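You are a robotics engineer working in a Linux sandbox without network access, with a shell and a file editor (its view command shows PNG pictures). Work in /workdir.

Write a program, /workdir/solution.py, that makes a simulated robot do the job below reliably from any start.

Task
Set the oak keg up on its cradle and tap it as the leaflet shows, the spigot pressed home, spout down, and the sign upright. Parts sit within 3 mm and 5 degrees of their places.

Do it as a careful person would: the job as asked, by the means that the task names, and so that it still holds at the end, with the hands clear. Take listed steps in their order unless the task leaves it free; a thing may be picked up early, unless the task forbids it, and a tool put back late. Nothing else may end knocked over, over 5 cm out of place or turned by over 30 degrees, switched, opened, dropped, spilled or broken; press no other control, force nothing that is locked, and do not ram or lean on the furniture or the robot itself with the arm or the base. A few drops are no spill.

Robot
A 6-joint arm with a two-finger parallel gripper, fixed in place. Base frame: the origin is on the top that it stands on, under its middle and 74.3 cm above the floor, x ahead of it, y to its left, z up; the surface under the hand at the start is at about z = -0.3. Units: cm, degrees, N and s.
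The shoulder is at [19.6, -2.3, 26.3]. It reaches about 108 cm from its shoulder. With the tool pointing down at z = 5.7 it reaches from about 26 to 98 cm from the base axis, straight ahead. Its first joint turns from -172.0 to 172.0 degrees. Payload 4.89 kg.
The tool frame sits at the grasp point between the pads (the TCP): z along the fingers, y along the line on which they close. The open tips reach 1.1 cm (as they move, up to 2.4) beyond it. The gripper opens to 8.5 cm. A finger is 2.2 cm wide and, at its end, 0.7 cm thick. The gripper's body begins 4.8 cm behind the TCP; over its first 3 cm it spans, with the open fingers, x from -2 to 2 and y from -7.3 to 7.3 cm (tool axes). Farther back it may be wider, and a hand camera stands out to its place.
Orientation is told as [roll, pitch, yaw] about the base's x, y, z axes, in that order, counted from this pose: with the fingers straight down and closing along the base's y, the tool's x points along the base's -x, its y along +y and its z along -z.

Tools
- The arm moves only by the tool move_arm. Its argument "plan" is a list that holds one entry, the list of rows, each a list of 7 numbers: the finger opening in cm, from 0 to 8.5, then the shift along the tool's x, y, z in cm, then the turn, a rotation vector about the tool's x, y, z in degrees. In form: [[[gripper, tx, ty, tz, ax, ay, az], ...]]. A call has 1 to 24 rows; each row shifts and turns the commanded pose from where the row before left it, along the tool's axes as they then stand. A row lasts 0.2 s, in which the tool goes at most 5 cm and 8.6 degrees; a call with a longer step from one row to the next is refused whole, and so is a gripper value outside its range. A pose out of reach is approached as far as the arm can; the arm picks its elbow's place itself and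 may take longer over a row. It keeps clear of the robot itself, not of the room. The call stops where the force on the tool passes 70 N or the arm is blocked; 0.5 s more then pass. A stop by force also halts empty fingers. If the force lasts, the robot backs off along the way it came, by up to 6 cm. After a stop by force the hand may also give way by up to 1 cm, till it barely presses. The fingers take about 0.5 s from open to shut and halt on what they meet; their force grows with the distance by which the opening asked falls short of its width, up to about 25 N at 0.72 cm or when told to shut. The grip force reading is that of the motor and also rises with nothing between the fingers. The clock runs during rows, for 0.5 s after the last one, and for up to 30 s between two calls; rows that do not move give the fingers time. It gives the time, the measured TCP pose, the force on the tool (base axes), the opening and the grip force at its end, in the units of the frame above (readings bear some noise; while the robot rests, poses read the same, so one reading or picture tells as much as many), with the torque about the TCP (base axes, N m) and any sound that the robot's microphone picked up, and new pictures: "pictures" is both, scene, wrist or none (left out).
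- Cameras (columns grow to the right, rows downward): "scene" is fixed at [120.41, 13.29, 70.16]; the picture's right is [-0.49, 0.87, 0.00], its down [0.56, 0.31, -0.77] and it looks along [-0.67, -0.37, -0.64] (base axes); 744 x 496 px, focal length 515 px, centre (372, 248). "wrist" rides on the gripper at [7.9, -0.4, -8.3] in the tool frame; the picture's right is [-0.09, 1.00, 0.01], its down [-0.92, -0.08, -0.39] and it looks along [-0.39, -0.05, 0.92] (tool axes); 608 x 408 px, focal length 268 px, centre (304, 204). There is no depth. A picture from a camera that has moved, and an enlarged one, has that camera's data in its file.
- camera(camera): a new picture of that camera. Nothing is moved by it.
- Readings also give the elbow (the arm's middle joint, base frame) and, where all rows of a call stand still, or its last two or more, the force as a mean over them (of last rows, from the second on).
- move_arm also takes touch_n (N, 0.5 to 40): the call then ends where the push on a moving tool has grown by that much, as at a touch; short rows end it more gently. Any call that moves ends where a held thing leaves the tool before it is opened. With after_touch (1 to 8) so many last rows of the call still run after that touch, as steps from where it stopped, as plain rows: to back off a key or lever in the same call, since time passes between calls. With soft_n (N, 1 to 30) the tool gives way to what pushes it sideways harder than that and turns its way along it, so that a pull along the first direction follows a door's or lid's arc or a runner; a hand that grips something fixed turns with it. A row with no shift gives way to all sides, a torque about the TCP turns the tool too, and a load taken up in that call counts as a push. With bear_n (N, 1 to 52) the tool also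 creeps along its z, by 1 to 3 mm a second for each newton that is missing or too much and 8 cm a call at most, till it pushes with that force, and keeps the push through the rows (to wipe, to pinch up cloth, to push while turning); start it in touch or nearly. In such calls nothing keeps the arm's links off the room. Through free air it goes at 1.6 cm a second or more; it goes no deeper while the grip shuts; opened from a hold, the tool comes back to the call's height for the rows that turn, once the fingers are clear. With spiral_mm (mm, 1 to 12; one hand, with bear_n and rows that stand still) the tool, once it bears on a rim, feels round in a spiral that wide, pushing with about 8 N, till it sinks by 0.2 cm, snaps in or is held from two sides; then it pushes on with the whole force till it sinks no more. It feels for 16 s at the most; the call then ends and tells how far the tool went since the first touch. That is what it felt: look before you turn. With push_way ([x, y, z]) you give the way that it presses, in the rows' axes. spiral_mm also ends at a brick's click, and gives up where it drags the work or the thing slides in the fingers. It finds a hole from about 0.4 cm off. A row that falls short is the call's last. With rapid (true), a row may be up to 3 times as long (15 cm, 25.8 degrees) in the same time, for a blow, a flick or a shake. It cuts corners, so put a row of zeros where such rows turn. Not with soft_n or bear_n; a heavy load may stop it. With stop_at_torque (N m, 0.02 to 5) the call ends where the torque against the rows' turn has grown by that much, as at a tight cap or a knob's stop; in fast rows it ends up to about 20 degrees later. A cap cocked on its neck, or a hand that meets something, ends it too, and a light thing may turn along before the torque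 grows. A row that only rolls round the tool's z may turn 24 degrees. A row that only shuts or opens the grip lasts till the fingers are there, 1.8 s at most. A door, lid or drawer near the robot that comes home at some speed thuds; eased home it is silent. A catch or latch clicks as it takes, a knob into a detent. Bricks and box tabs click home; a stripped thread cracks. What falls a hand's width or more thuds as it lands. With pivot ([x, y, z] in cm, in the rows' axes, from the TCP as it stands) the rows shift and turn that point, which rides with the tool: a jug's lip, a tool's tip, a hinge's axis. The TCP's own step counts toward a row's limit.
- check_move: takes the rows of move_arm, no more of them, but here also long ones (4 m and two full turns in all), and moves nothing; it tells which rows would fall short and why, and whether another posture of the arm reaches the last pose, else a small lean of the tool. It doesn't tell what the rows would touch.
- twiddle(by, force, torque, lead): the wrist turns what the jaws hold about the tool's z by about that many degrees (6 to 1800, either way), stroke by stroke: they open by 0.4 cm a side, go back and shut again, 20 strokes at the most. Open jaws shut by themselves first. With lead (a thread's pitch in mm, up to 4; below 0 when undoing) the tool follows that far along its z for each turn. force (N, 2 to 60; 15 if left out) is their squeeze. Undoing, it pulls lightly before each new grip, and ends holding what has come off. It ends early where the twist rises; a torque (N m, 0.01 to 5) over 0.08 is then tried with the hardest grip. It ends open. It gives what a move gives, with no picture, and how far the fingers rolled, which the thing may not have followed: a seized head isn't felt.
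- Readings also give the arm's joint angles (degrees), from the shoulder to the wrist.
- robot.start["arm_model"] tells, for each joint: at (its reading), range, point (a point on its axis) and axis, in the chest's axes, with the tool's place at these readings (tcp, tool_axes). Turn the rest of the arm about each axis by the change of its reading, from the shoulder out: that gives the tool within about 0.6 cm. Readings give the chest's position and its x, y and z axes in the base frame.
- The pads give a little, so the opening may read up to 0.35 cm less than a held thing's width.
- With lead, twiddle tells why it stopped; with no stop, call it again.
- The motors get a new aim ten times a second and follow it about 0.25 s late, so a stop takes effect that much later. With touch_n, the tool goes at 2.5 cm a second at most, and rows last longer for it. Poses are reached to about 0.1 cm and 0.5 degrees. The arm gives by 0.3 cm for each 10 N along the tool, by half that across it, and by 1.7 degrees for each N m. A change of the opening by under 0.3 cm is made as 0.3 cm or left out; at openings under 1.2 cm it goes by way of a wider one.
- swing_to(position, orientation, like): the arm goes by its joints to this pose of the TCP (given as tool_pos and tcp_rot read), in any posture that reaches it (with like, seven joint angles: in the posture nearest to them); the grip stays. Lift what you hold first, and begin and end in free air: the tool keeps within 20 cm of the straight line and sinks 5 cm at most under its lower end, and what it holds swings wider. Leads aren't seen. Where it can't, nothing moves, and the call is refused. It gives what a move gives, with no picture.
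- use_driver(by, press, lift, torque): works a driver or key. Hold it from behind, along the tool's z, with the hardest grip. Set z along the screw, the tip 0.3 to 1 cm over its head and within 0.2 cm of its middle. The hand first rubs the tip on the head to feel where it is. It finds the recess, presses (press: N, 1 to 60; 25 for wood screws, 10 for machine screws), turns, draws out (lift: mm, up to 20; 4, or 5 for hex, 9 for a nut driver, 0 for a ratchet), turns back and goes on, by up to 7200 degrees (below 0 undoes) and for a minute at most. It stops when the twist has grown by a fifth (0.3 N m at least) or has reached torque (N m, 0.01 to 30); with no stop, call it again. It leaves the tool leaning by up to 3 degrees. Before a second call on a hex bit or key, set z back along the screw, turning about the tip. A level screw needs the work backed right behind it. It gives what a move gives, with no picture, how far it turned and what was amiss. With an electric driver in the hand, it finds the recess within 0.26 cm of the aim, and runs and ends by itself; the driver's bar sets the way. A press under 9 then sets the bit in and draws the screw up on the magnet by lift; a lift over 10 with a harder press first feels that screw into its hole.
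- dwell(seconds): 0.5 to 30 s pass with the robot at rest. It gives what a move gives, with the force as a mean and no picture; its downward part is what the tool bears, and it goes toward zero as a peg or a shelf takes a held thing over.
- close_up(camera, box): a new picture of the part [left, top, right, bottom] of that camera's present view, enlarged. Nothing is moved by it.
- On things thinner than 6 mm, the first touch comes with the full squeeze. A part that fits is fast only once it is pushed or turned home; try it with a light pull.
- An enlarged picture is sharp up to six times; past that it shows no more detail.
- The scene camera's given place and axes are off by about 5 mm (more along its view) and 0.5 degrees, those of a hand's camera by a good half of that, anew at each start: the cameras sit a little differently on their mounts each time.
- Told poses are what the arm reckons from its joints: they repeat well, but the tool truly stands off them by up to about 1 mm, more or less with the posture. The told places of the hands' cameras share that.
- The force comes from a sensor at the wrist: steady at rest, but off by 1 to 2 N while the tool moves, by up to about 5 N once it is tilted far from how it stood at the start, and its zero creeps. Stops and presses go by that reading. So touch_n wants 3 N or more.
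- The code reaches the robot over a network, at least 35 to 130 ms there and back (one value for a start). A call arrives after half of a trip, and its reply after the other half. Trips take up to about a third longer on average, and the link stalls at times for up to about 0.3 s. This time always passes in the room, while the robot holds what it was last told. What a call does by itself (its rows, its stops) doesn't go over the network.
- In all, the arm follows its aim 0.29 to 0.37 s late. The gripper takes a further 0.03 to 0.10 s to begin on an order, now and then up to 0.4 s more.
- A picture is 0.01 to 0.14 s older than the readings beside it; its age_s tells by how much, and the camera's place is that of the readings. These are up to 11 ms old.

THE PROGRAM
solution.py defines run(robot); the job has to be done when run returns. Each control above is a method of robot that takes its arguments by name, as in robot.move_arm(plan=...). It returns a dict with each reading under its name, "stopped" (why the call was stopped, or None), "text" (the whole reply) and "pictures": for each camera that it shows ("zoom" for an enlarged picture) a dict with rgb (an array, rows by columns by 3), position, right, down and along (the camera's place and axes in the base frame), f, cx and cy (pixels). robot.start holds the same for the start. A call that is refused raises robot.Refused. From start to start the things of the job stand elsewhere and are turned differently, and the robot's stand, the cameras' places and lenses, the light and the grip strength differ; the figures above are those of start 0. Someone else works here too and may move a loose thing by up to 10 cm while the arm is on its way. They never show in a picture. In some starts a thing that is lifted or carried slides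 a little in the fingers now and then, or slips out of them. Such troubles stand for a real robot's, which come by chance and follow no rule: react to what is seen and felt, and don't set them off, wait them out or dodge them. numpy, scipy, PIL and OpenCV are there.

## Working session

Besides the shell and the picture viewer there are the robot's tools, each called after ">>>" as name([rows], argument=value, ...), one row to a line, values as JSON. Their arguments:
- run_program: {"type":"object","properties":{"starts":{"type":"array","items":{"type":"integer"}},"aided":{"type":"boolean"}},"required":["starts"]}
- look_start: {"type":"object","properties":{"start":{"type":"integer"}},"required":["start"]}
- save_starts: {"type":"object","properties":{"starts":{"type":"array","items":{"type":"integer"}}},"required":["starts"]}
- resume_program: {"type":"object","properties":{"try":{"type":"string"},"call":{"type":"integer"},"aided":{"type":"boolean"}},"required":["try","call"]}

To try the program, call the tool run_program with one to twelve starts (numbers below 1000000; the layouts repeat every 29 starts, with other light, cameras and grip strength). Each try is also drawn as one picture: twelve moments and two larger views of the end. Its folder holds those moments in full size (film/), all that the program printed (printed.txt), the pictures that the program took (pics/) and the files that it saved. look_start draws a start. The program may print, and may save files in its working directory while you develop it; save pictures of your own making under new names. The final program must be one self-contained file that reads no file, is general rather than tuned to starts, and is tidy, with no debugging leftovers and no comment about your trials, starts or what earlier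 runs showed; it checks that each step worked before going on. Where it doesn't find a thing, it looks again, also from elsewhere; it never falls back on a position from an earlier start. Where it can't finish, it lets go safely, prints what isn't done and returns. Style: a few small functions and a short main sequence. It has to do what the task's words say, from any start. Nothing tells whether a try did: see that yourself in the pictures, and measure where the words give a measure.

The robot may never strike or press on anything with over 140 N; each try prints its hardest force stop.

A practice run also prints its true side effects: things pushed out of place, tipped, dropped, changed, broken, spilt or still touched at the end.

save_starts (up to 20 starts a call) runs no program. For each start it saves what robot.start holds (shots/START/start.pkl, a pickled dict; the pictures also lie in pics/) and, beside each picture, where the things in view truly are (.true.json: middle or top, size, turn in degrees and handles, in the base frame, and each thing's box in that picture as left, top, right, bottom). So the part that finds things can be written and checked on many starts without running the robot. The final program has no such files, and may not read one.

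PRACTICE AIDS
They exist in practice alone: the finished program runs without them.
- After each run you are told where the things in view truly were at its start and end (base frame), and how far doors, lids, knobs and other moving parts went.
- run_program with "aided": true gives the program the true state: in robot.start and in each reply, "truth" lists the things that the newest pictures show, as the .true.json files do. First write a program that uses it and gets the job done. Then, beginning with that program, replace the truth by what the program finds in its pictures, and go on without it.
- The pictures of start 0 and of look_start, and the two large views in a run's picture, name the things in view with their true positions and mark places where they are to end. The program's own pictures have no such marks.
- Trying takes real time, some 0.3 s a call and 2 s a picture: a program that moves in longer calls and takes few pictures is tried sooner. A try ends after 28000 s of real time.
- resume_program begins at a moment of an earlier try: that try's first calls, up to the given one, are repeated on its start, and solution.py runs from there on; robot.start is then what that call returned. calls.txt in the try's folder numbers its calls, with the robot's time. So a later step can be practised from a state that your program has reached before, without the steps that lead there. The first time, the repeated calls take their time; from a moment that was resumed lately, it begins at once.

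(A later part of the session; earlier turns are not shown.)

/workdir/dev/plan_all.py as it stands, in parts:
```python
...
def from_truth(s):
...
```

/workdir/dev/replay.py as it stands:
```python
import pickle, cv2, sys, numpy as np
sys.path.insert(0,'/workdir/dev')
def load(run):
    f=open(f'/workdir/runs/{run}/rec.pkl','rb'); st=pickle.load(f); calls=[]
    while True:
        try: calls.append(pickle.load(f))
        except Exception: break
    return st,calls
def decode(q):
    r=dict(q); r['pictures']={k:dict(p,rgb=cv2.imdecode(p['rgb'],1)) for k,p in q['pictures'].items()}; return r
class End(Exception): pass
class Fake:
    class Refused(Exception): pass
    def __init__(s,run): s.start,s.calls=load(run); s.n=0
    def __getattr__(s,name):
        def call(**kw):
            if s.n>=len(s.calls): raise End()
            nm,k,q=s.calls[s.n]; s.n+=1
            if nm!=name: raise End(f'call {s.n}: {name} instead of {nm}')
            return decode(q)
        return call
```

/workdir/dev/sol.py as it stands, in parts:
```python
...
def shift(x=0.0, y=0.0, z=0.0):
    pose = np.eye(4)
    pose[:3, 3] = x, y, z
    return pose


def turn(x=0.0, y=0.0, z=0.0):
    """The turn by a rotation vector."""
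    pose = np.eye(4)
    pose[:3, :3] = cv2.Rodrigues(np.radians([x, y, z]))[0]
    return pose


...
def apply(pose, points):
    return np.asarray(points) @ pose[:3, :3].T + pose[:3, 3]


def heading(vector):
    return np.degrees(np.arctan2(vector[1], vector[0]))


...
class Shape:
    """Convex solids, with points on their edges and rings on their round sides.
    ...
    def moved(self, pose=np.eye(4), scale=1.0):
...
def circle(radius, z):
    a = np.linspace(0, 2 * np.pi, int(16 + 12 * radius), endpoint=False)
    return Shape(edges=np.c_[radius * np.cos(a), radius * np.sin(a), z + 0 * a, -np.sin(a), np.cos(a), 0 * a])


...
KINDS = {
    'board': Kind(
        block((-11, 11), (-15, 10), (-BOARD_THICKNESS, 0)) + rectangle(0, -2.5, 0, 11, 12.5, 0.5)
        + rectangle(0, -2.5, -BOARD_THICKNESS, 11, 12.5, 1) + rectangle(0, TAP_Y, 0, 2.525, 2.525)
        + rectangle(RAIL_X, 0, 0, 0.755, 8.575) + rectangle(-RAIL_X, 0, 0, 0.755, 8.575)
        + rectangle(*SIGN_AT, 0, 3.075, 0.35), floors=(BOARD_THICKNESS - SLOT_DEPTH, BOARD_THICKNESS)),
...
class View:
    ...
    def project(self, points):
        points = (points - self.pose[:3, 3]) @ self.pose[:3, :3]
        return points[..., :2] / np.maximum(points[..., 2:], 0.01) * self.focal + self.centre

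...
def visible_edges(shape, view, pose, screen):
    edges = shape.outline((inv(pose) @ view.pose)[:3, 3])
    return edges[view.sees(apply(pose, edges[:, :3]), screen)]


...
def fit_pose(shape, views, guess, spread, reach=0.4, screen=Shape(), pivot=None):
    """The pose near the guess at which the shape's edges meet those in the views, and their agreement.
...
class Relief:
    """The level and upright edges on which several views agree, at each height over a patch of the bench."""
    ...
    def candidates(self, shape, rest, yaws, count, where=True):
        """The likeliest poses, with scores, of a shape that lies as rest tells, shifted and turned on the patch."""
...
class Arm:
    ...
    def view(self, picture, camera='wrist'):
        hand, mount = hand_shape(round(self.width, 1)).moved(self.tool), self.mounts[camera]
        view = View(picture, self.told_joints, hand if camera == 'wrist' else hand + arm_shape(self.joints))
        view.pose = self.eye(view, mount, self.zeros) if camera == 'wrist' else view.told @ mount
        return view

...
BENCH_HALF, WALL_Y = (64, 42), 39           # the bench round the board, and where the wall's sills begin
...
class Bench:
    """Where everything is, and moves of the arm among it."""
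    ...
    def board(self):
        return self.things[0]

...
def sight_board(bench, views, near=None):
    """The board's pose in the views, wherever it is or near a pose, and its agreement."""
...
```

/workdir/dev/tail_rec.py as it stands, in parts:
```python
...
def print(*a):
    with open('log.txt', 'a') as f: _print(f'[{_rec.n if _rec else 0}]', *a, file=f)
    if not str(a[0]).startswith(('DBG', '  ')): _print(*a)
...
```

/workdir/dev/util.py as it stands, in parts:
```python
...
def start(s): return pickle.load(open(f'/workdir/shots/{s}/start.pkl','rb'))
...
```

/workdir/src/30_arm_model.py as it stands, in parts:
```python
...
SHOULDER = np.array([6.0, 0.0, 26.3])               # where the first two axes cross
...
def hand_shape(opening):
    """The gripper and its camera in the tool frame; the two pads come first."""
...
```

```bash
cd /workdir && ./L 066_start5054 | awk '/==== sign/{f=1} f' | head -120
```

```text
[619] ==== sign [-0.48 38.45 0.1]
[624] before sign [-0.01 -0.11 0.01 -0.22 0.01 0.18] 0.88 lean 20 cost 38 0
[626] grip 0.61 0.59 [0.92 0.31 0.54] None
[629] hold [-0.18 0.04 0.13 0. 1.84 0.21] 0.67 0.62 0.78
[635] hold [-0.18 -0.03 0.13 0.02 2.06 -0.03] 0.68 0.55 0.72
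[635] base [-0.03 -0.01 0. -0. 0. -0.05] 0.47
[636] over [0. -0. 1.55 0.1 -0.2 -0.1] [0.9 -0.2 0.1]
[638] hold [-0.14 0.02 0.11 -0.04 1.03 0.61] 0.6 0.61 0.76
[638] base [-0.03 -0.01 0. -0.01 0.01 -0.07] 0.42
[639] over [-0.06 0.02 1.1 -0.14 0.14 -0.11] [0.8 0.3 -0.4]
[640] down [-0.09 0. 0.82 -0.14 0.14 -0.11] [0.5 -0.1 -0.7]
[641] down [-0.09 0. 0.8 -0.14 0.14 -0.11] [0.2 0. -1.2]
[642] STOP stopped in row 2: it sank and bears again, or is held from two sides; the commanded pose is now the measured one
[642] spiral [-0.7 0.09 0.55 -0.14 -0.16 0.69] [0.19 0.81 6.7]
[647] hold [0.11 -0.08 0.12 -0.61 -2.16 -0.51] 0.48 0.58 0.72
[647] base [-0.03 -0.01 -0.02 -0. 0.01 -0.03] 0.48
[648] over [-0.06 0.05 1.44 0.13 -0.04 0.09] [0.1 0.1 -0.7]
[649] base [-0.02 -0.01 0.01 -0.01 0. -0.05] 0.45
[650] over [-0.09 0.08 1.33 0.14 0.07 0.21] [0.4 0.5 -0.4]
[651] down [-0.04 0.07 1.33 0.14 -0.03 0.21] [0.6 0.4 2.4]
[652] down [-0.06 0.07 1.33 0.14 0.07 0.21] [0.7 0.2 0.]
[657] hold [-0.03 0.01 0.03 0.11 0.22 0.01] 0.72 0.54 0.69
[657] base [-0.03 0. 0. -0.01 0. -0.03] 0.5
[658] over [0.02 0.08 1.47 0.06 -0.2 0.16] [0.4 -0.1 -0.4]
[659] base [-0.03 -0.01 0.01 -0.01 0.01 -0.08] 0.47
[660] over [0.03 0.08 1.36 0.06 -0.21 0.2] [0.7 0.7 0.]
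[661] down [0.04 0.08 1.36 0.06 -0.21 0.2] [0.4 -0.4 0.3]
[662] down [0.02 0.07 1.35 0.06 -0.21 0.2] [0.7 0.1 -0.5]
[664] the sign did not go in
[670] hold [-0.24 -0.07 0.13 -0.5 2.38 0.11] 0.56 0.57 0.71
[670] base [0. 0. 0. 0. 0. 0.] 0.0
[671] over [-0.03 0.03 2.34 0.28 0.08 0.03] [1. 0.4 -0.4]
[673] hold [-0.18 -0.08 0.17 -0.6 1.76 0.51] 0.54 0.6 0.74
[673] base [0. 0. 0. 0. 0. 0.] 0.0
[677] over [0.08 0.06 2.07 0.06 0.04 0.14] [-1. -1.5 9.4]
[682] hold [0.12 0.07 -0.1 0.4 -1.33 -0.4] 0.52 0.59 0.73
[682] base [0. 0. 0. 0. 0. 0.] 0.0
[683] over [0.04 0.08 2.39 0.08 0.01 -0.27] [0.6 0.1 0.4]
[685] hold [-0.24 -0.14 0.15 -1.21 2.08 0.31] 0.44 0.59 0.73
[685] base [0. 0. 0. 0. 0. 0.] 0.0
[686] over [-0.04 0.02 2.12 -0.16 0.39 0.02] [0.7 -0.4 0.7]
[687] down [-0.03 0.02 2.12 -0.16 0.39 0.02] [0.4 -0.6 0.6]
[688] down [-0.03 0.02 2.12 -0.16 0.39 0.02] [0.2 -0.1 0.6]
[693] hold [0.21 0.14 -0.11 1.28 -1.85 -0.38] 0.5 0.59 0.73
[693] base [0. 0. 0. 0. 0. 0.] 0.0
[694] over [0.03 0.03 2.3 0.05 -0.46 -0.32] [0.3 -0.2 -0.4]
[696] hold [-0.26 -0.1 0.18 -0.73 2.07 0.56] 0.44 0.59 0.73
[696] base [0. 0. 0. 0. 0. 0.] 0.0
[697] over [-0.06 -0. 2.14 -0.2 0.61 0.13] [0.4 -0.5 0.2]
[698] down [-0.07 -0. 2.14 -0.2 0.71 0.13] [0.9 0. 0.2]
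[699] down [-0.06 -0.01 2.14 -0.2 0.61 0.13] [0.7 0. 0.5]
[712] seen sign [0.62 -0.18 0.17 4.5 -10.22 -0.65] 0.78
[712] ==== sign [-0.36 38.36 11.16]
[717] before sign [-0.07 0.19 0.3 -0.07 -0.06 -0.18] 0.87 lean 4 cost 37 0
[719] grip 0.61 0.59 [-0.29 -0.59 -0.15] None
[722] hold [0.2 -0.15 0.08 -1.7 -1.28 0.65] 0.52 0.55 0.66
[728] hold [-0.15 -0.08 0.1 -0.23 1.42 0.41] 0.43 0.59 0.71
[728] base [-0. 0.01 -0.07 0. 0.03 0.05] 0.5
[729] over [-0.01 0.04 2.06 -0.09 0.55 0.14] [0.4 -0.2 0.5]
[731] hold [-0.15 0.25 -1.04 1.09 2.23 -0.29] 0.42 0.73 0.83
[731] base [-0.04 0.01 -0.03 -0.01 0.04 -0.03] 0.51
[732] over [0.06 0.01 1.07 0.07 -0.22 -0.14] [1.1 -0.7 -0.5]
[733] down [0.02 0.05 1. 0.07 -0.22 -0.14] [0.6 -0.9 -0.5]
[734] down [0.01 0.02 0.8 0.07 -0.22 -0.14] [0.1 -0.5 -1.]
[735] step [0.01 0.01 0.81] [-1.5 -0.8 7.6] JAM
[736] step [-0.03 -0.01 0.8] [0.5 -0.2 0.1] 
[737] step [-0.02 -0.01 0.78] [-1.2 -0.3 7.] JAM
[738] step [0.03 0.04 0.76] [-0.3 -1.3 2.3] JAM
[739] step [0.07 -0.02 0.74] [0.2 0.1 -0.3] 
[740] step [0.08 -0.02 0.74] [-1.7 -0.2 7.3] JAM
[741] step [-0.17 0.01 0.69] [0.4 -0.6 -0.8] 
[742] step [-0.25 0.01 0.49] [-1.8 -0.2 0.7] 
[743] step [-0.26 0. 0.29] [-0.5 -0.5 0.2] 
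[744] step [-0.24 0. 0.28] [-0.3 -0.6 0.2] 
[745] step [-0.24 0. 0.28] [-0.3 -0.7 0.1] 
[746] step [-0.24 0. 0.28] [-0.2 -0.7 0.1] 
[747] step [-0.24 0. 0.28] [-0.2 -0.8 0.] 
[748] step [-0.24 0. 0.28] [-0.2 -0.8 0.] 
[749] step [-0.24 0. 0.28] [-0.2 -0.8 0.] 
[750] step [-0.24 0. 0.28] [-0.2 -0.8 -0.] 
[751] step [-0.24 0. 0.28] [-0.2 -0.8 -0.1] 
[752] step [-0.24 0. 0.28] [-0.2 -0.8 -0.1] 
[753] step [-0.24 0. 0.28] [-0.2 -0.8 -0.1] 
[754] step [-0.24 0. 0.28] [-0.2 -0.8 -0.1] 
[755] step [-0.24 0. 0.28] [-0.1 -0.8 -0.1] 
[756] step [-0.24 0. 0.28] [-0.1 -0.8 -0.1] 
[757] step [-0.24 0. 0.28] [-0.1 -0.8 -0.1] 
[758] step [-0.24 0. 0.28] [-0.1 -0.8 -0.1] 
[759] step [-0.24 0. 0.28] [-0.1 -0.8 -0.1] 
[760] step [-0.24 0. 0.28] [-0.1 -0.9 -0.1] 
[761] step [-0.24 0. 0.28] [-0.1 -0.8 -0.1] 
[762] step [-0.24 0. 0.28] [-0.1 -0.9 -0.1] 
[763] step [-0.24 0. 0.28] [-0. -0.9 -0.1] 
[764] step [-0.24 0. 0.28] [-0. -0.8 -0.1] 
[765] step [-0.24 0. 0.28] [-0. -0.9 -0.1] 
[766] step [-0.24 0. 0.28] [0. -0.8 -0.1] 
[767] step [-0.24 0. 0.28] [0. -0.8 -0.1] 
[768] step [-0.24 0. 0.28] [-0. -0.8 -0.1] 
[769] step [-0.24 0. 0.28] [0. -0.8 -0.1] 
[770] step [-0.24 0. 0.28] [0. -0.8 -0.1] 
[771] step [-0.24 0. 0.28] [0. -0.8 -0.1] 
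[772] step [-0.24 0. 0.28] [0.1 -0.8 -0.1] 
[773] step [-0.24 0. 0.28] [0.1 -0.8 -0.1] 
[774] step [-0.24 0. 0.28] [0.1 -0.9 -0.1] 
[775] step [-0.24 0. 0.28] [0.1 -0.9 -0.1] 
[776] step [-0.24 0. 0.28] [0.1 -0.9 -0.1] 
[777] step [-0.24 0. 0.28] [0.1 -0.9 -0.1] 
[778] step [-0.24 0. 0.28] [0.1 -0.9 -0.1] 
[779] step [-0.24 0. 0.28] [0. -0.9 -0.1] 
[784] hold [0.09 -0.01 -0.01 -0.02 -1.08 0.32] 0.77 0.72 0.82
[784] base [-0.04 0.01 0. -0.01 -0. -0.03] 0.58
[785] over [0.13 -0.03 1.49 -0.03 -0.05 -0.12] [0.8 -0.5 -0.7]
[786] base [-0.02 -0.02 -0.02 -0.01 0.03 -0.11] 0.53
[788] over [0.03 -0.03 1.03 -0.03 -0.09 -0.03] [0.5 -0.2 -0.7]
[789] down [0.03 -0.04 0.74 -0.03 -0.09 -0.03] [0.8 -0.5 -0.6]
[790] down [0.01 -0.03 0.75 -0.03 -0.09 -0.03] [0.5 -0.1 -1.1]
[791] step [0.04 -0.04 0.72] [-2.1 -0.2 7.8] JAM
[792] step [-0.07 0.01 0.72] [0.2 -0.6 0.7] 
[793] step [-0.12 0.01 0.69] [-2.3 -0.5 6.1] JAM
[794] step [0.06 0.06 0.71] [-0.9 -1.5 3.2] JAM
```

```bash
cd /workdir && cat > tmp/c1.py <<'E'
from st import *
f=Fake('066_start5054'); b=Bench(f); b.arm.reading=f.calls[1][2]; b.arm.aim=b.arm.tool
v=b.arm.view(decode(f.calls[2][2])['pictures']['scene'],'scene')
shape = KINDS['board'].shape.moved(scale=b.scale)
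found = Relief([v], shift(45), 60, 100, 0.5).candidates(shape, shift(z=1), range(0, 360, 3), 12)
P=[]
for s,p in found:
    q,a=fit_pose(shape,[v],p,[1, 1, 0.5, 0.1, 0.1, 2], 0.8); print(round(s,2),p[:3,3],round(heading(p[:3,0])),round(a,2),q[:3,3]); P.append((a,q))
im=v.rgb.copy()
T=shift(35.2,-8,1.4)@turn(z=-84)
for pose,col in ((max(P[:4],key=lambda x:x[0])[1],(255,0,255)),(T,(0,255,255))):
    for u in v.project(apply(pose,visible_edges(shape,v,pose,Shape())[:,:3])): cv2.circle(im,tuple(u.astype(int).tolist()),1,col,-1)
cv2.imwrite('tmp/a.png',cv2.resize(np.hstack([v.rgb,im])[...,::-1],None,fx=1.2,fy=1.2))
E
./P tmp/c1.py; cat dev/start_test.py
```

```text
0.33 [ 97.5 -38.    1. ] -90 0.27 [ 97.69 -38.31   1.25]
0.32 [ 88.5 -53.    1. ] 9 0.32 [ 90.67 -52.85  -2.07]
0.31 [ 90.5 -52.    1. ] 12 0.23 [ 90.44 -52.29   1.03]
0.31 [ 85.5 -53.5   1. ] 6 0.3 [ 85.01 -53.23   1.01]
0.3 [ 80.5 -47.5   1. ] -171 0.28 [ 90.52 -47.57 -14.61]
0.3 [ 85.5 -55.5   1. ] 6 0.31 [ 85.26 -55.24   0.96]
0.3 [ 89.  -57.5   1. ] -174 0.25 [ 91.49 -57.59  -2.57]
0.29 [ 78.5 -49.    1. ] -177 0.26 [ 78.77 -49.65   1.25]
0.29 [ 85. -51.   1.] 6 0.27 [ 84.63 -50.96   1.2 ]
0.29 [ 81.5 -55.5   1. ] 6 0.21 [ 81.78 -56.5    0.74]
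0.28 [ 86.  -58.5   1. ] 6 0.31 [ 85.61 -58.54   0.95]
0.27 [31.  88.5  1. ] 3 0.24 [31.07 88.2   1.3 ]
# kinematic test of the first moves from saved and made-up start poses
from st import *
import os,time
class R: pass
path=[]
def follow(s,poses,**o): s.aim=poses[-1]; path.extend(poses)
Arm.follow=follow; Arm.allows=lambda s,p:True
def go(b,point):
    path.clear(); t=time.process_time(); p0=b.arm.aim[:3,3].copy(); b.keep_above(TALLEST); z=b.arm.aim[2,3]
    low=max([norm((p[:3,3]-p0)[:2]) for p in path if p[2,3]<30],default=0)
    return z,low,b.face(point,distance=43),time.process_time()-t
P=[]; bad=0; boards={}
for n in sorted(int(s) for s in os.listdir('/workdir/shots') if s.isdigit()):
    if n<2000: continue
    r=R(); r.start=pickle.load(open(f'/workdir/shots/{n}/start.pkl','rb')); b=Bench(r); P.append(r.start['tool_pos'])
    tm=terms(b.arm.joints,8.5,MOUNTING)
    pose,agreed=sight_board(b,[b.arm.view(r.start['pictures']['scene'],'scene')])
    boards.setdefault(n%29,[]).append((*pose[:2,3].round().astype(int).tolist(),round(float(agreed),2)))
    z,low,ok,t=go(b,levelled(pose,1)[:3,3])
    if tm or not ok or z<32.9 or low>1 or agreed<0.5: print(n,r.start['tool_pos'],tm,round(agreed,2),round(z),round(low),ok,round(t,1))
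print(len(P),np.min(P,0),np.max(P,0),'least reach',norm(np.array(P)[:,:2]-[6,0],axis=1).min())
print({k:v for k,v in boards.items() if np.ptp(np.array(v)[:,:2],axis=0).max()>5})
for reach in 32,40,50,60:
  for az in -85,-90,-95,-100,-105:
    r.start['tool_pos']=[*(reach*slanted(az,90)+SHOULDER)[:2],24]; b=Bench(r); tm=terms(b.arm.joints,8.5,MOUNTING)
    if tm and min(tm.values())>-4:
        z,low,ok,t=go(b,np.array([28,-52,1.])); print(reach,az,tm,round(z),round(low),ok,round(t,1))
```

View /workdir/tmp/a.png

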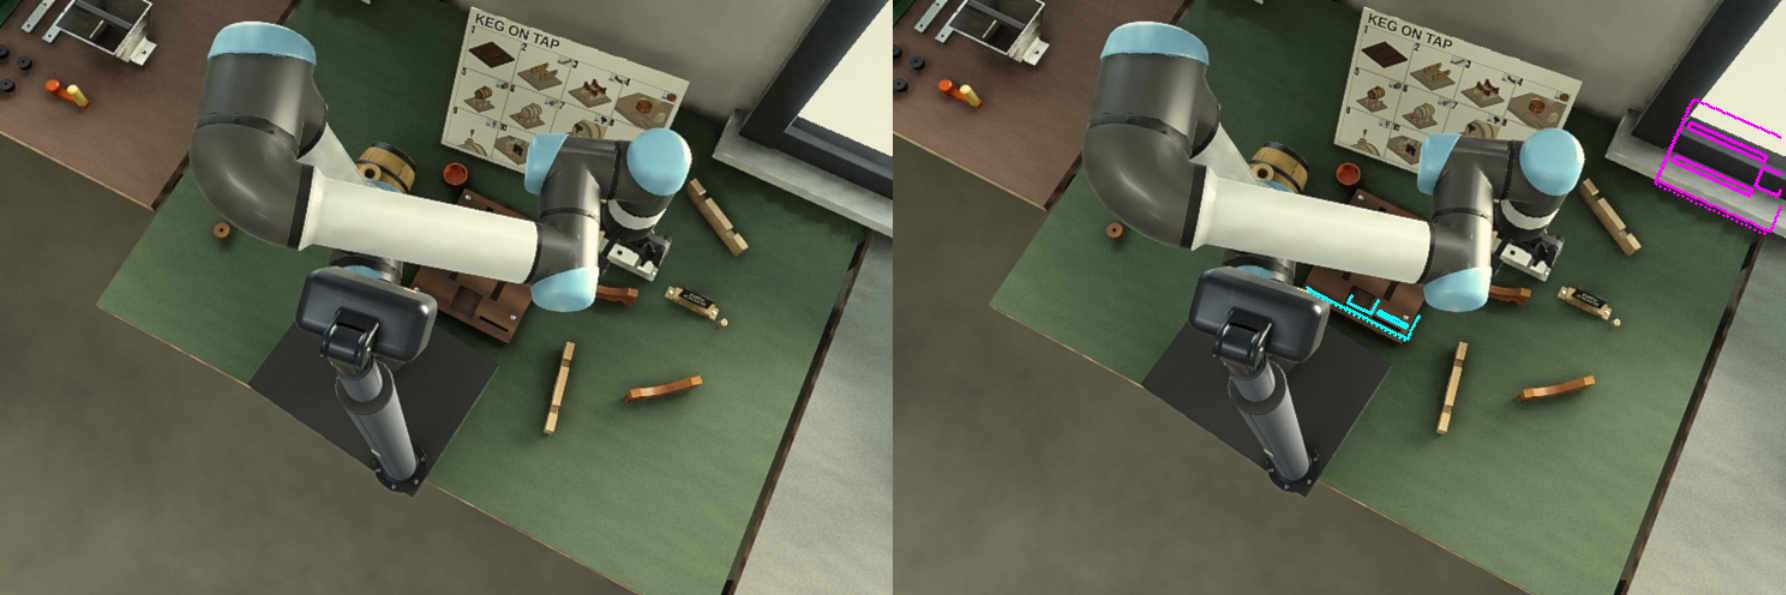

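```bash
cd /workdir && cat > tmp/c1.py <<'E'
from st import *
import plan_all,os
class R: pass
B={}
for s in range(2900,2929):
    b=plan_all.from_truth(s); B[s%29]=b.board.pose; w=apply(inv(b.top),SHOULDER)
    print(s%29,b.board.pose[:2,3].round(),round(heading(b.board.pose[:3,1])),'dist',round(norm((b.board.pose[:3,3]-SHOULDER)[:2])),'wall',round(WALL_Y-w[1]),end=' | ' if s%2 else '\n')
print()
out=[]
for n in sorted(int(s) for s in os.listdir('/workdir/shots') if s.isdigit()):
    r=R(); r.start=pickle.load(open(f'/workdir/shots/{n}/start.pkl','rb')); b=Bench(r); o=[]
    for cam in 'scene','wrist':
        pose,agreed=sight_board(b,[b.arm.view(r.start['pictures'][cam],cam)])
        o.append(('' if pose is not None and norm((pose-B[n%29])[:2,3])<6 else 'X')+f'{agreed:.2f}'[1:])
    hand=apply(b.arm.tool,hand_shape(8.5).corners)
    out.append(f"{n}:{o[0]}/{o[1]} r{norm((hand-SHOULDER)[:,:2],axis=1).max():.0f} x{hand[:,0].max()-6:.0f}")
print(*out,sep=', ')
E
./P tmp/c1.py
```

```text
0 [ 55. -28.] -88 dist 56 wall 69
1 [ 36. -43.] 3 dist 53 wall 67 | 2 [ 59. -14.] 44 dist 55 wall 67
3 [25. 47.] 7 dist 50 wall 64 | 4 [ 53. -21.] -83 dist 52 wall 65
5 [ 80. -27.] -88 dist 79 wall 69 | 6 [ 35. -15.] 1 dist 32 wall 67
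7 [ 49. -35.] -95 dist 55 wall 70 | 8 [35. -8.] 6 dist 30 wall 67
9 [58. -9.] 47 dist 53 wall 68 | 10 [60. -7.] 49 dist 54 wall 69
11 [ 29. -50.] -4 dist 55 wall 66 | 12 [ 48. -32.] -91 dist 53 wall 71
13 [49.  1.] -51 dist 43 wall 65 | 14 [ 53. -23.] -92 dist 52 wall 60
15 [ 47. -36.] -94 dist 55 wall 72 | 16 [58. 14.] -44 dist 54 wall 67
17 [ 29. -51.] -5 dist 56 wall 66 | 18 [ 44. -39.] -96 dist 54 wall 74
19 [ 48. -35.] -94 dist 54 wall 71 | 20 [ 77. -29.] -92 dist 77 wall 65
21 [ 28. -52.] -1 dist 56 wall 62 | 22 [ 47. -32.] -87 dist 52 wall 74
23 [ 55. -27.] -86 dist 56 wall 69 | 24 [ 46. -35.] -95 dist 53 wall 70
25 [ 32. -53.] -2 dist 59 wall 67 | 26 [ 47. -33.] -94 dist 53 wall 69
27 [25. 54.] 4 dist 57 wall 62 | 28 [ 50. -30.] -90 dist 53 wall 69

0:.94/.91 r50 x12, 1:.95/.98 r53 x34, 2:.93/.98 r60 x58, 3:.93/X.26 r55 x39, 4:.95/.89 r59 x44, 5:.95/.89 r57 x33, 6:.95/X.28 r57 x57, 7:.74/.86 r61 x61, 8:.93/X.26 r47 x47, 9:.89/.98 r61 x60, 10:.97/.88 r54 x44, 11:.95/.93 r62 x36, 12:.93/X.33 r60 x58, 13:.93/.96 r45 x39, 14:.93/.96 r59 x59, 15:.89/.92 r66 x38, 16:.94/.97 r44 x42, 17:.95/X.27 r62 x52, 18:.96/.83 r64 x17, 19:.94/.92 r46 x44, 39:.97/.95 r45 x44, 47:.95/.96 r65 x49, 2047:.97/.98 r59 x-1, 2900:.93/.95 r51 x29, 2901:.92/.86 r55 x46, 2902:.96/.94 r51 x46, 2903:.93/.95 r52 x4, 2904:.92/X.36 r51 x21, 2905:.94/.94 r54 x53, 2906:.90/X.26 r50 x49, 2907:.89/.94 r44 x38, 2908:.95/.87 r49 x40, 2909:.75/.96 r47 x40, 2910:.96/.95 r43 x42, 2911:.96/.98 r61 x2, 2912:.94/.95 r53 x41, 2913:.96/.60 r58 x39, 2914:.95/X.36 r63 x26, 2915:.91/X.30 r59 x58, 2916:.94/.91 r58 x39, 2917:.94/.97 r64 x1, 2918:.95/.95 r55 x47, 2919:.92/.95 r47 x47, 2920:.93/.84 r51 x51, 2921:.94/.85 r86 x-16, 2922:.94/.91 r59 x27, 2923:.94/.95 r45 x40, 2924:.95/.98 r61 x38, 2925:.93/.98 r56 x-2, 2926:X.44/.91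 r61 x59, 2927:.95/.94 r52 x13, 2928:.96/.86 r62 x33, 2930:.92/.85 r47 x47, 2932:.94/.98 r51 x22, 2935:.84/X.39 r60 x55, 2937:.95/X.25 r59 x58, 2940:.97/.96 r65 x10, 2946:.95/.76 r50 x43, 2950:.93/X.33 r87 x-18, 2954:.93/.70 r57 x34, 2956:.92/X.43 r53 x49, 2959:.97/.97 r58 x11, 2961:.93/.98 r48 x23, 2964:.91/X.24 r47 x47, 2966:.95/X.23 r49 x46, 2969:.97/X.31 r55 x53, 2975:.96/X.24 r56 x49, 2979:.93/.98 r55 x26, 2983:.95/X.32 r49 x47, 2985:.93/X.33 r61 x51, 2988:.94/X.46 r45 x43, 2990:.90/.95 r56 x10, 2993:.87/X.28 r59 x58, 2995:.89/X.32 r52 x49, 2998:.92/X.38 r62 x60, 3004:.96/.91 r55 x32, 3008:.93/X.23 r52 x45, 3012:.90/X.33 r59 x56, 3014:.91/.97 r60 x4, 3022:.79/.85 r62 x36, 3024:.94/.83 r54 x49, 3033:X.27/.75 r87 x-26, 3037:.94/X.15 r87 x-21
```

```bash
cd /workdir && wc -l src/*.py && cat src/70_finding.py
```

```text
   234 src/10_geometry.py
   171 src/20_kit.py
   166 src/30_arm_model.py
   294 src/40_vision.py
   126 src/50_arm.py
   164 src/60_bench.py
   380 src/70_finding.py
   175 src/75_planning.py
   271 src/80_handling.py
   110 src/90_main.py
  2091 total
# ---------------------------------------------------------------- finding things

COARSE, FINE = 0.4, 0.2         # the pitches of reliefs for large and for small things

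# From where the board is measured: azimuth from the robot's side, slant, height, and roll of the wrist.
HIGH_STATIONS = [(0, 0, 42, 0), (0, 0, 42, 120), (100, 35, 42, 90), (0, 40, 42, 0), (-100, 35, 42, -90), (180, 20, 42, -120)]
LOW_STATIONS = [(0, 15, 22, -100), (0, 0, 22, 60)]

# Things whose ends differ by an opening alone: its rim, the way that it faces, and the move that swaps the ends.
OPENINGS = {'keg': (TAP_HOLE, (0, -1, 0), turn(z=180)), 'dish': (DISH_RIM, UP, shift(*DISH_RIM.middle) @ turn(x=180))}


def sight_board(bench, views, near=None):
    """The board's pose in the views, wherever it is or near a pose, and its agreement."""
    shape = KINDS['board'].shape.moved(scale=bench.scale)
    if near is None:
        found = Relief(views, shift(45), 60, 100, 0.5).candidates(shape, shift(z=1), range(0, 360, 3), 4)
    else:
        relief = Relief(views, near, 20, 22, 0.25)
        found = [one for z in np.arange(-4, 4.1, 0.5) for one in relief.candidates(shape, shift(z=z), (-2, -1, 0, 1, 2), 1)]
    spread, reach = ([1, 1, 0.5, 0.1, 0.1, 2], 0.8) if near is None else ([1, 1, 1, 1, 1, 1], 0.4)
    fits = [fit_pose(shape, views, pose, spread, reach) for _, pose in sorted(found, key=lambda one: -one[0])[:4]]
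    return max(fits, key=lambda fit: fit[1], default=(None, 0))


def levelled(pose, z=None):
    return shift(*pose[:2, 3], pose[2, 3] if z is None else z) @ turn(z=heading(pose[:3, 0]))


def find_board(bench):
    """The board's rough pose, proposed by the scene camera or else by the hand camera, and confirmed from above."""
    def outlooks():
        yield [bench.arm.look(camera='scene')]
        for azimuth in 0, -45, 45, -90, 90:
            if bench.face(SHOULDER * [1, 1, 0] + 55 * slanted(azimuth, 90), distance=55):
                yield [bench.arm.look()]
                yield [bench.arm.look(camera='scene')]

    for views in outlooks():
        pose, agreed = sight_board(bench, views)
        if agreed > 0.3 and bench.face(levelled(pose, 1)[:3, 3], distance=43):
            pose, agreed = sight_board(bench, [bench.arm.look()], levelled(pose, 1))
            if agreed > 0.55:
                return levelled(pose, 1)
    raise Trouble('the board was not found')


def calibrate(bench, stations, earlier=()):
    """Measure the board's pose, the kit's size, the hand camera's mount and the joints' zeros; return the sightings."""
    rough, arm, sightings = bench.board.pose, bench.arm, list(earlier)
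    corners = grid((-11, 11), (-15, 10), [0]).reshape(-1, 3)
    middle, front = apply(rough, corners.mean(0)), heading(SHOULDER - rough[:3, 3])
    for azimuth, slant, height, roll in stations:
        if bench.face(middle, slanted(front + azimuth, slant), height / np.cos(np.radians(slant)), roll):
            view = arm.look(apply(rough, corners))
            pose, agreed = sight_board(bench, [view], rough)
            if agreed > 0.55:
                sightings.append((view, apply(inv(view.pose) @ pose, corners * bench.scale)))
    if len(sightings) < 4:
        raise Trouble('the board could not be measured')

    def misses(x):
        board = apply(rough @ shift(*x[:3]) @ turn(z=x[3]), corners * (bench.scale + x[4]))
        pairs = [(apply(inv(arm.eye(view, nudge(x[5:11]), x[11:])), board), seen) for view, seen in sightings]
        angles = np.ravel([a[:, :2] / a[:, 2:] - b[:, :2] / b[:, 2:] for a, b in pairs])
        return np.r_[angles / 0.001, x[5:11] / 0.5, x[11:] / 0.04]

    x = least_squares(misses, np.zeros(15), loss='soft_l1').x
    print('DBG calib', len(sightings), x.round(3), np.abs(misses(x)).max(), bench.scale + x[4])
    bench.scale += x[4]
    bench.things[0] = Thing('board', bench.scale, rough @ shift(*x[:3]) @ turn(z=x[3]))
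    arm.adjust(nudge(x[5:11]), x[11:])
    return sightings


def calibrate_scene(bench, views):
    """Measure how the scene camera sits, by its views of the board."""
    board, told, screen, best = bench.board, views[0].told, bench.bodies(bench.board), SURE
    for aside in sorted(itertools.product(np.linspace(-3.5, 3.5, 11), repeat=2), key=norm):
        pose, agreed = fit_pose(board.shape, views, shift(*told[:3, :2] @ aside) @ board.pose, [0.5] * 6, 0.6, screen)
        if agreed > LIKELY:
            pose, agreed = fit_pose(board.shape, views, pose, [0.5] * 6, 0.4, screen)
        if agreed > best:
            print('DBG scene', offset(board.pose, pose).round(2), round(agreed, 2), np.round(aside, 1))
            bench.arm.mounts['scene'], best = inv(told) @ board.pose @ inv(pose) @ told, agreed
            bench.scene_doubt = 0.12 if best > 0.85 else 0.3
        if best > 0.92:
            return


def fly_over(bench, side=UP):
    """Views of the whole bench."""
    spots = [(x, y) for y, xs in ((-14, (-44, -22, 0, 22, 44)), (14, (44, 22, 0, -22, -44))) for x in xs]
    views = []
    for x, y in spots:
        spot = bench.top @ shift(x, y)
        if bench.face(spot[:3, 3], side, 43 / side[2]):
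            views += [bench.arm.look(), bench.arm.look(apply(spot, circle(14, 0).edges[:, :3]))]
    return views


def sharpest(views, point, screen, count=6):
    seeing = [view for view in views if view.sees(point[None], screen)[0]]
    return sorted(seeing, key=lambda view: norm(view.pose[:3, 3] - point) / view.focal)[:count]


def could_rest(bench, thing, pose):
    """Whether in that pose the thing would lie on the bench or on something else, and neither inside of the other.
    A light part counts only if the thing's views still show it: it may have been knocked away."""
    def clashes(other):
        depth = min(thing.shape.gap(apply(inv(pose) @ other.pose, other.shape.skin), 1), other.body.gap(middle, 1))
        return depth < -0.35 and fit_pose(other.shape, thing.views, other.pose, UNMOVED, 0.2)[1] > 0.3

    skin, middle = apply(pose, thing.shape.skin), apply(pose, [thing.shape.middle])
    light = [other for other in bench.loose() if other is not thing and other.name not in OPENINGS]
    height = skin[:, 2].min() - bench.level
    return (height > -0.5 and min(height, bench.bodies(thing).gap(skin, 1)) < 0.9 and not any(map(clashes, light))
            and bench.bodies(thing, *light, *bench.named('dish')).gap(middle, 1) > -0.35)


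def distinct(thing, found, count):
    """The fittest of the scored poses that differ from each other."""
    scores, poses = [], []
    for score, pose in sorted(found, key=lambda one: -one[0]):
        if all(norm(thing.likeness(pose, other) - other) > 0.7 for other in poses):
            scores.append(score)
            poses.append(pose)
    middles = np.reshape([apply(pose, thing.shape.middle) for pose in poses], (-1, 3))
    return [(scores[i], poses[i]) for i in fittest(np.array(scores), middles, count)]


def level_candidates(bench, thing, relief, rest):
    """Scored poses of a thing in one of its rests, on the bench or on a fixture."""
    supports = [other for other in bench.things if other.floors and other.known]
    floors = [(0, ~relief.footprint(sum((support.body for support in supports), Shape())))]
    floors += [(z, relief.footprint(support.body)) for support in supports for z in support.floors if thing.grips]
    step, upright = min(15, np.degrees(2.2 * relief.pitch / thing.shape.radius)), rest[2, 2] > 0.99
    yaws = np.arange(0, (thing.repeat or 1) if abs(rest[2, 2]) > 0.99 else 360, step)
    found = [one for z, where in floors if where.any() and (upright or z in (0, bench.board.floors[-1]))
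             for one in relief.candidates(thing.shape, shift(z=z) @ rest, yaws, 25, where)]
    others = bench.bodies(thing, *supports)
    found = [(score, pose) for score, pose in found if others.gap(apply(pose, thing.shape.skin), 1) > -0.35]
    return distinct(thing, found, 8 if upright else 4)


def proposals(bench, thing, relief, rests):
    """Poses at which the relief's views seem to show the thing, with their merits, the best first."""
    found = [(0.6, pose, UNMOVED) for pose in bench.holder_seats(thing)]
    found += [(*one, RESTING) for rest in rests for one in level_candidates(bench, thing, relief, rest)]
    if len(rests) > 1 and max(relief.size) < 300:       # a patch can be searched in all attitudes
        found += [(*one, FREE) for one in distinct(thing, tumbled(thing.shape, relief), 20)]
    screen, others, fits = bench.bodies(thing), bench.bodies(thing, *[one for one in bench.things if one.floors]), []
    for score, pose, spread in found:
        views = sharpest(relief.views, apply(pose, thing.shape.middle), others)
        fitted, agreed = fit_pose(thing.shape, views, pose, spread, 0.4, screen)
        fits += [(score * agreed ** 2, one) for one in (fitted, pose)]
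    return sorted(fits, key=lambda fit: -fit[0])


def close_ups(bench, things):
    """A view of each thing from where the camera is; over the board, they are set right by the board's edges."""
    board, views = bench.board, [bench.arm.look(thing.body.corners) for thing in things]
    pose, agreed = board.pose, 0
    if bench.over_board(things[0]):
        pose, agreed = fit_pose(board.shape, [bench.arm.look(board.body.corners)], board.pose, [0.07, 0.07, 0.03, 0, 0, 0.1],
                                0.25, bench.bodies(board))
        print('DBG   register', offset(board.pose, pose).round(2), round(agreed, 2))
    for view in views:
        view.pose, view.doubt = board.pose @ inv(pose) @ view.pose if agreed > LIKELY else view.pose, 0.06
    return views


def look_closely(bench, things):
    """Give each of the things its views from two sides of the first, other ones each time."""
    first, seen = things[0], []
    front, heights = heading(SHOULDER - first.middle) + 35 * first.looks, first.body.corners[:, 2]
    crown = np.r_[first.middle[:2], heights.max() - 0.3 * np.ptp(heights)]
    screen = bench.bodies(first, *bench.riders(first))
    for azimuth in 50, -50, 140, -140:
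        if len(seen) < 2 and bench.face(crown, slanted(front + azimuth, 38), 19 + first.shape.radius, screen=screen):
            seen.append(close_ups(bench, things))
    for number, thing in enumerate(things):
        thing.views = [views[number] for views in seen]


def find_neck(bench, keg):
    """The keg's pose, rolled about its axis to where its neck shows, from its sides if need be."""
    neck, screen = NECK.moved(scale=bench.scale) + Shape(keg.shape.solids[:1]), bench.bodies(keg)
    pose, agreed = refit(keg.shape, keg.views, keg.pose, FREE, screen)

    def rolled(roll):
        return fit_pose(neck, keg.views, pose @ turn(y=roll), [0.1, 0.05, 0.05, 0.2, 3, 0.2], 0.4, screen, pose @ turn(y=roll))

    print('DBG   neck', round(agreed, 2), round(rolled(0)[1], 2))
    if agreed < DOUBTFUL or rolled(0)[1] > LIKELY:
        return pose
    for side in 90, -90:
        if bench.face(pose[:3, 3], slanted(heading(pose[:3, 1]) + side, 55), 34):
            keg.views += close_ups(bench, [keg])
    print('DBG   necks', [(roll, round(float(rolled(roll)[1]), 2)) for roll in range(0, 360, 5) if rolled(roll)[1] > 0.3])
    return max(map(rolled, range(0, 360, 5)), key=lambda fit: fit[1])[0]


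def inspect(bench, thing, others=()):
    """Measure a thing's pose from close by, and check on that occasion that other things have stayed put."""
    look_closely(bench, [thing, *others])
    for other in others:
        pose, agreed = fit_pose(other.shape, other.views, other.pose, FITTED, 0.3, bench.bodies(other))
        print('DBG   also', other.name, offset(other.pose, pose).round(2), round(agreed, 2))
        moved = norm(apply(pose - other.pose, other.shape.middle)) > 0.25 or angle(pose[:3, 2], other.pose[:3, 2]) > 4
        other.known = agreed > DOUBTFUL and not moved
        other.pose = pose if other.known and agreed > SURE else other.pose
    guess = find_neck(bench, thing) if thing.name == 'keg' else thing.pose
    pose, agreed = refit(thing.shape, thing.views, guess, FREE, bench.bodies(thing))
    print('DBG   seen', thing.name, offset(thing.pose, pose).round(2), round(agreed, 2))
    thing.known = agreed > (LIKELY if norm(apply(pose - thing.pose, thing.shape.middle)) < 0.7 else SURE)
    thing.pose, thing.looks = (pose, 0) if thing.known else (thing.pose, thing.looks + 1)
    return thing.known


def find_opening(bench, thing, rim, facing, swap):
    """Turn the thing's pose end for end if its opening is at the other end."""
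    rim = rim.moved(scale=bench.scale)

    def shows(pose):
        outward = pose[:3, :3] @ facing
        if outward[2] < -0.7 or not bench.face(apply(pose, rim.middle), outward + 0.3 * UP, 26):
            return 0.3
        view = bench.arm.look(apply(pose, rim.corners))
        return refit(rim, [view], pose, [0.1, 0.1, 0.1, 0, 0, 0], bench.bodies(thing))[1]

    agreed = shows(thing.pose)
    print('DBG opening', agreed)
    if agreed < LIKELY and shows(thing.pose @ swap) > agreed + 0.1:
        thing.pose = thing.pose @ swap


def find_top_edge(sign):
    """Note the lettering of the standing sign; later, turn its pose over if the lettering is upside down."""
    middle = shift(*sign.shape.middle)
    view = min(sign.views, key=lambda view: abs(abs(angle(view.pose[:3, 3] - sign.middle, sign.pose[:3, 1]) - 90) - 90))
    side = np.sign((view.pose[:3, 3] - sign.middle) @ sign.pose[:3, 1])
    points = grid(side * np.linspace(-2.4, 2.4, 48), [0.3 * side], np.linspace(-1.5, 1.5, 30))[:, 0]
    letters = cv2.blur(read(view.tones, view.project(apply(sign.pose @ middle, points))).sum(2), (3, 3))
    if sign.lettering is None:
        sign.lettering = letters - letters[::-1, ::-1]
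    if (letters * sign.lettering).sum() < 0:
        sign.pose = sign.pose @ middle @ turn(y=180) @ inv(middle)


def examine(bench, thing, guesses, wide_views):
    """Look closely at one spot; return the agreement, pose and views of the guess or other pose that fits best."""
    def best_of(guesses, spread):
        fits = [fit_pose(thing.shape, thing.views, guess, spread, 0.4, bench.bodies(thing)) for guess in guesses]
        fits = [(agreed - 0.03 * (tilt(pose) > 20), pose) for pose, agreed in fits if could_rest(bench, thing, pose)]
        return max(fits, key=lambda fit: fit[0], default=(0, thing.pose))

    thing.pose = guesses[0]
    look_closely(bench, [thing])
    agreed, pose = best_of([find_neck(bench, thing)] if thing.name == 'keg' else guesses, RESTING)
    print('DBG found', thing.name, [len(guesses)], round(agreed, 2), apply(pose, thing.shape.middle).round(2), round(tilt(pose), 1))
    if agreed < SURE and thing.grips and thing.views:
        views = thing.views + sharpest(wide_views, thing.middle, Shape(), 3)
        relief = relief_of(bench, views, 0.06 + 0.015 * thing.shape.radius, thing.middle, 3 + thing.shape.radius)
        other = best_of([pose for _, pose in distinct(thing, tumbled(thing.shape, relief), 20)], FREE)
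        print('DBG tumbled', thing.name, round(other[0], 2), apply(other[1], thing.shape.middle).round(2), round(tilt(other[1]), 1))
        agreed, pose = other if other[0] > max(agreed, LIKELY) + 0.05 else (agreed, pose)
    return agreed, pose, thing.views


def find(bench, thing, relief, rests):
    """Go through the proposals for a thing till a close look confirms one; those at one spot share that look."""
    last, seen = thing.pose, []
    found = proposals(bench, thing, relief, rests)
    left = [pose for merit, pose in found[:24] if merit > max(0.03, 0.4 * found[0][0])]
    while left and len(seen) < 4 and all(agreed < SURE for agreed, *_ in seen):
        here = np.array([norm(apply(pose - left[0], thing.shape.middle)) < 2 for pose in left])
        seen.append(examine(bench, thing, list(itertools.compress(left, here)), relief.views))
        left = list(itertools.compress(left, ~here))
    agreed, pose, thing.views = max(seen, key=lambda one: one[0], default=(0, None, []))
    thing.known = agreed > LIKELY
    thing.pose = pose if thing.known else last
    if thing.known and thing.name in OPENINGS:
        find_opening(bench, thing, *OPENINGS[thing.name])
    if thing.known and thing.name == 'sign':
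        find_top_edge(thing)
    if thing.known and any(norm(apply(seat - pose, thing.shape.middle)) < 0.6 for seat in bench.holder_seats(thing)):
        thing.home = thing.pose
    return thing.known


def look_around(bench, point, first):
    """Views of the bench round a point, from above and from three sides."""
    spot, views = shift(*point[:2], bench.level), []
    for side in [UP] + [slanted(first + azimuth, 28) for azimuth in (0, 120, 240)]:
        if bench.face(spot[:3, 3], side, 38):
            views += [bench.arm.look(), bench.arm.look(apply(spot, circle(12, 0).edges[:, :3]))]
    return views


def relief_of(bench, views, pitch, patch=None, half=24):
    """The relief of the bench or of a patch of it, with what is known blanked; the keg may be in front of anything low."""
    known = [thing for thing in bench.things if thing.known and (pitch < COARSE or thing.name == 'leaflet')]
    screen = sum((Shape(edges=thing.body.edges) if thing.floors else thing.body for thing in known), MOUNTING + TRUNK)
    if patch is None:
        return Relief(views, bench.top, *BENCH_HALF, pitch, screen)
    return Relief(views, shift(*patch[:2], bench.level), half, half, pitch, screen)


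def new_reliefs(bench, pitch, spots=(), rounds=3):
    """Reliefs from new views, round the spots and all over the bench, in each round from other sides."""
    front = heading(-bench.top[:3, 1])
    for azimuth in (0, 70, -70)[:rounds]:
        for spot in spots:
            yield relief_of(bench, look_around(bench, spot, front + azimuth), pitch, spot)
        yield relief_of(bench, fly_over(bench, slanted(front + azimuth, 25)), pitch)


def find_again(bench, thing, rests, rounds=3):
    """Search for a thing where it was last or else on the fixtures, and all over the bench; tell whether it was found."""
    headroom, seen = bench.headroom, thing.pose is not None
    spots = [thing.middle] if seen else [one.middle for one in bench.things if one.floors and one.known and thing.grips]

    def still_there():
        return seen and inspect(bench, thing)

    try:
        bench.keep_above(max(headroom, np.ptp(thing.shape.corners[:, 2]) + 4))
        reliefs = new_reliefs(bench, COARSE if thing.name == 'keg' else FINE, spots, rounds)
        return still_there() or any(find(bench, thing, relief, rests) or still_there() for relief in reliefs)
    finally:
        bench.headroom = headroom


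def find_leaflet(bench):
    """The leaflet, which is the tallest thing on the bench and has a size of its own, by views from the front."""
    front, views = heading(-bench.top[:3, 1]), []
    for outlooks, askew in ([(-10, -25), (10, 25)], 30), ([(-25, 10), (25, -10)], 60), ([(-40, -30), (0, 0), (40, 30)], 180):
        for x, azimuth in outlooks:
            if bench.face(apply(bench.top, [x, WALL_Y - 12, TALLEST / 2]), slanted(front + azimuth, 35), 55):
                views.append(bench.arm.look())
        relief, fits = relief_of(bench, views, COARSE), []
        for leaflet in [Thing('leaflet', size) for size in np.linspace(0.93, 1.01, 7)]:
            for score, guess in relief.candidates(leaflet.shape, np.eye(4), np.arange(-askew, askew, 1.5), 4):
                pose, agreed = fit_pose(leaflet.shape, views, guess, RESTING)
                fits.append((score * agreed ** 2, agreed, leaflet, pose))
        _, agreed, leaflet, pose = max(fits, key=lambda fit: fit[0], default=(0, 0, None, None))
        print('DBG leaflet', len(views), round(agreed, 2), round(leaflet.shape.corners[:, 0].max() / 20.9, 2), apply(pose, leaflet.shape.middle).round(1))
        if agreed > (SURE if askew < 180 else LIKELY):
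            leaflet.pose, leaflet.known = pose, True
            return leaflet
    raise Trouble('the leaflet was not found')


def survey(bench):
    """Find everything on the bench: first the board, then what is tall, then the rest."""
    bench.keep_above(TALLEST)
    bench.things = [Thing('board', bench.scale, find_board(bench))]
    sightings = calibrate(bench, HIGH_STATIONS)
    bench.things.append(find_leaflet(bench))
    views = fly_over(bench)
    from_afar = bench.arm.look(bench.board.body.corners, 'scene')
    bench.headroom, keg, on_chock = 16, Thing('keg', bench.scale), [shift(z=CHOCK_Z * bench.scale)]
    bench.things.append(keg)
    if not find(bench, keg, relief_of(bench, views, COARSE), on_chock) and not find_again(bench, keg, on_chock):
        raise GiveUp('the keg was not found')
    bench.things.append(Thing('chock', bench.scale, levelled(keg.pose, bench.level)))
    bench.headroom, keg.home = 8, keg.pose
    views += [view for view, _ in calibrate(bench, LOW_STATIONS, sightings)]
    for view in views:
        view.pose = bench.arm.eye(view, bench.arm.mounts['wrist'], bench.arm.zeros)
    for names in ('rack', 'rail', 'rail', 'saddle', 'saddle', 'stand', 'spigot', 'sign'), ('dish', 'bung', 'peg', 'handle'):
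        relief = relief_of(bench, views, FINE)
        for name in names:
            bench.things.append(Thing(name, bench.scale))
            find(bench, bench.things[-1], relief, bench.things[-1].rests[:1])
    calibrate_scene(bench, [from_afar, bench.arm.look(bench.board.body.corners, 'scene')])
    bench.headroom = 0
```

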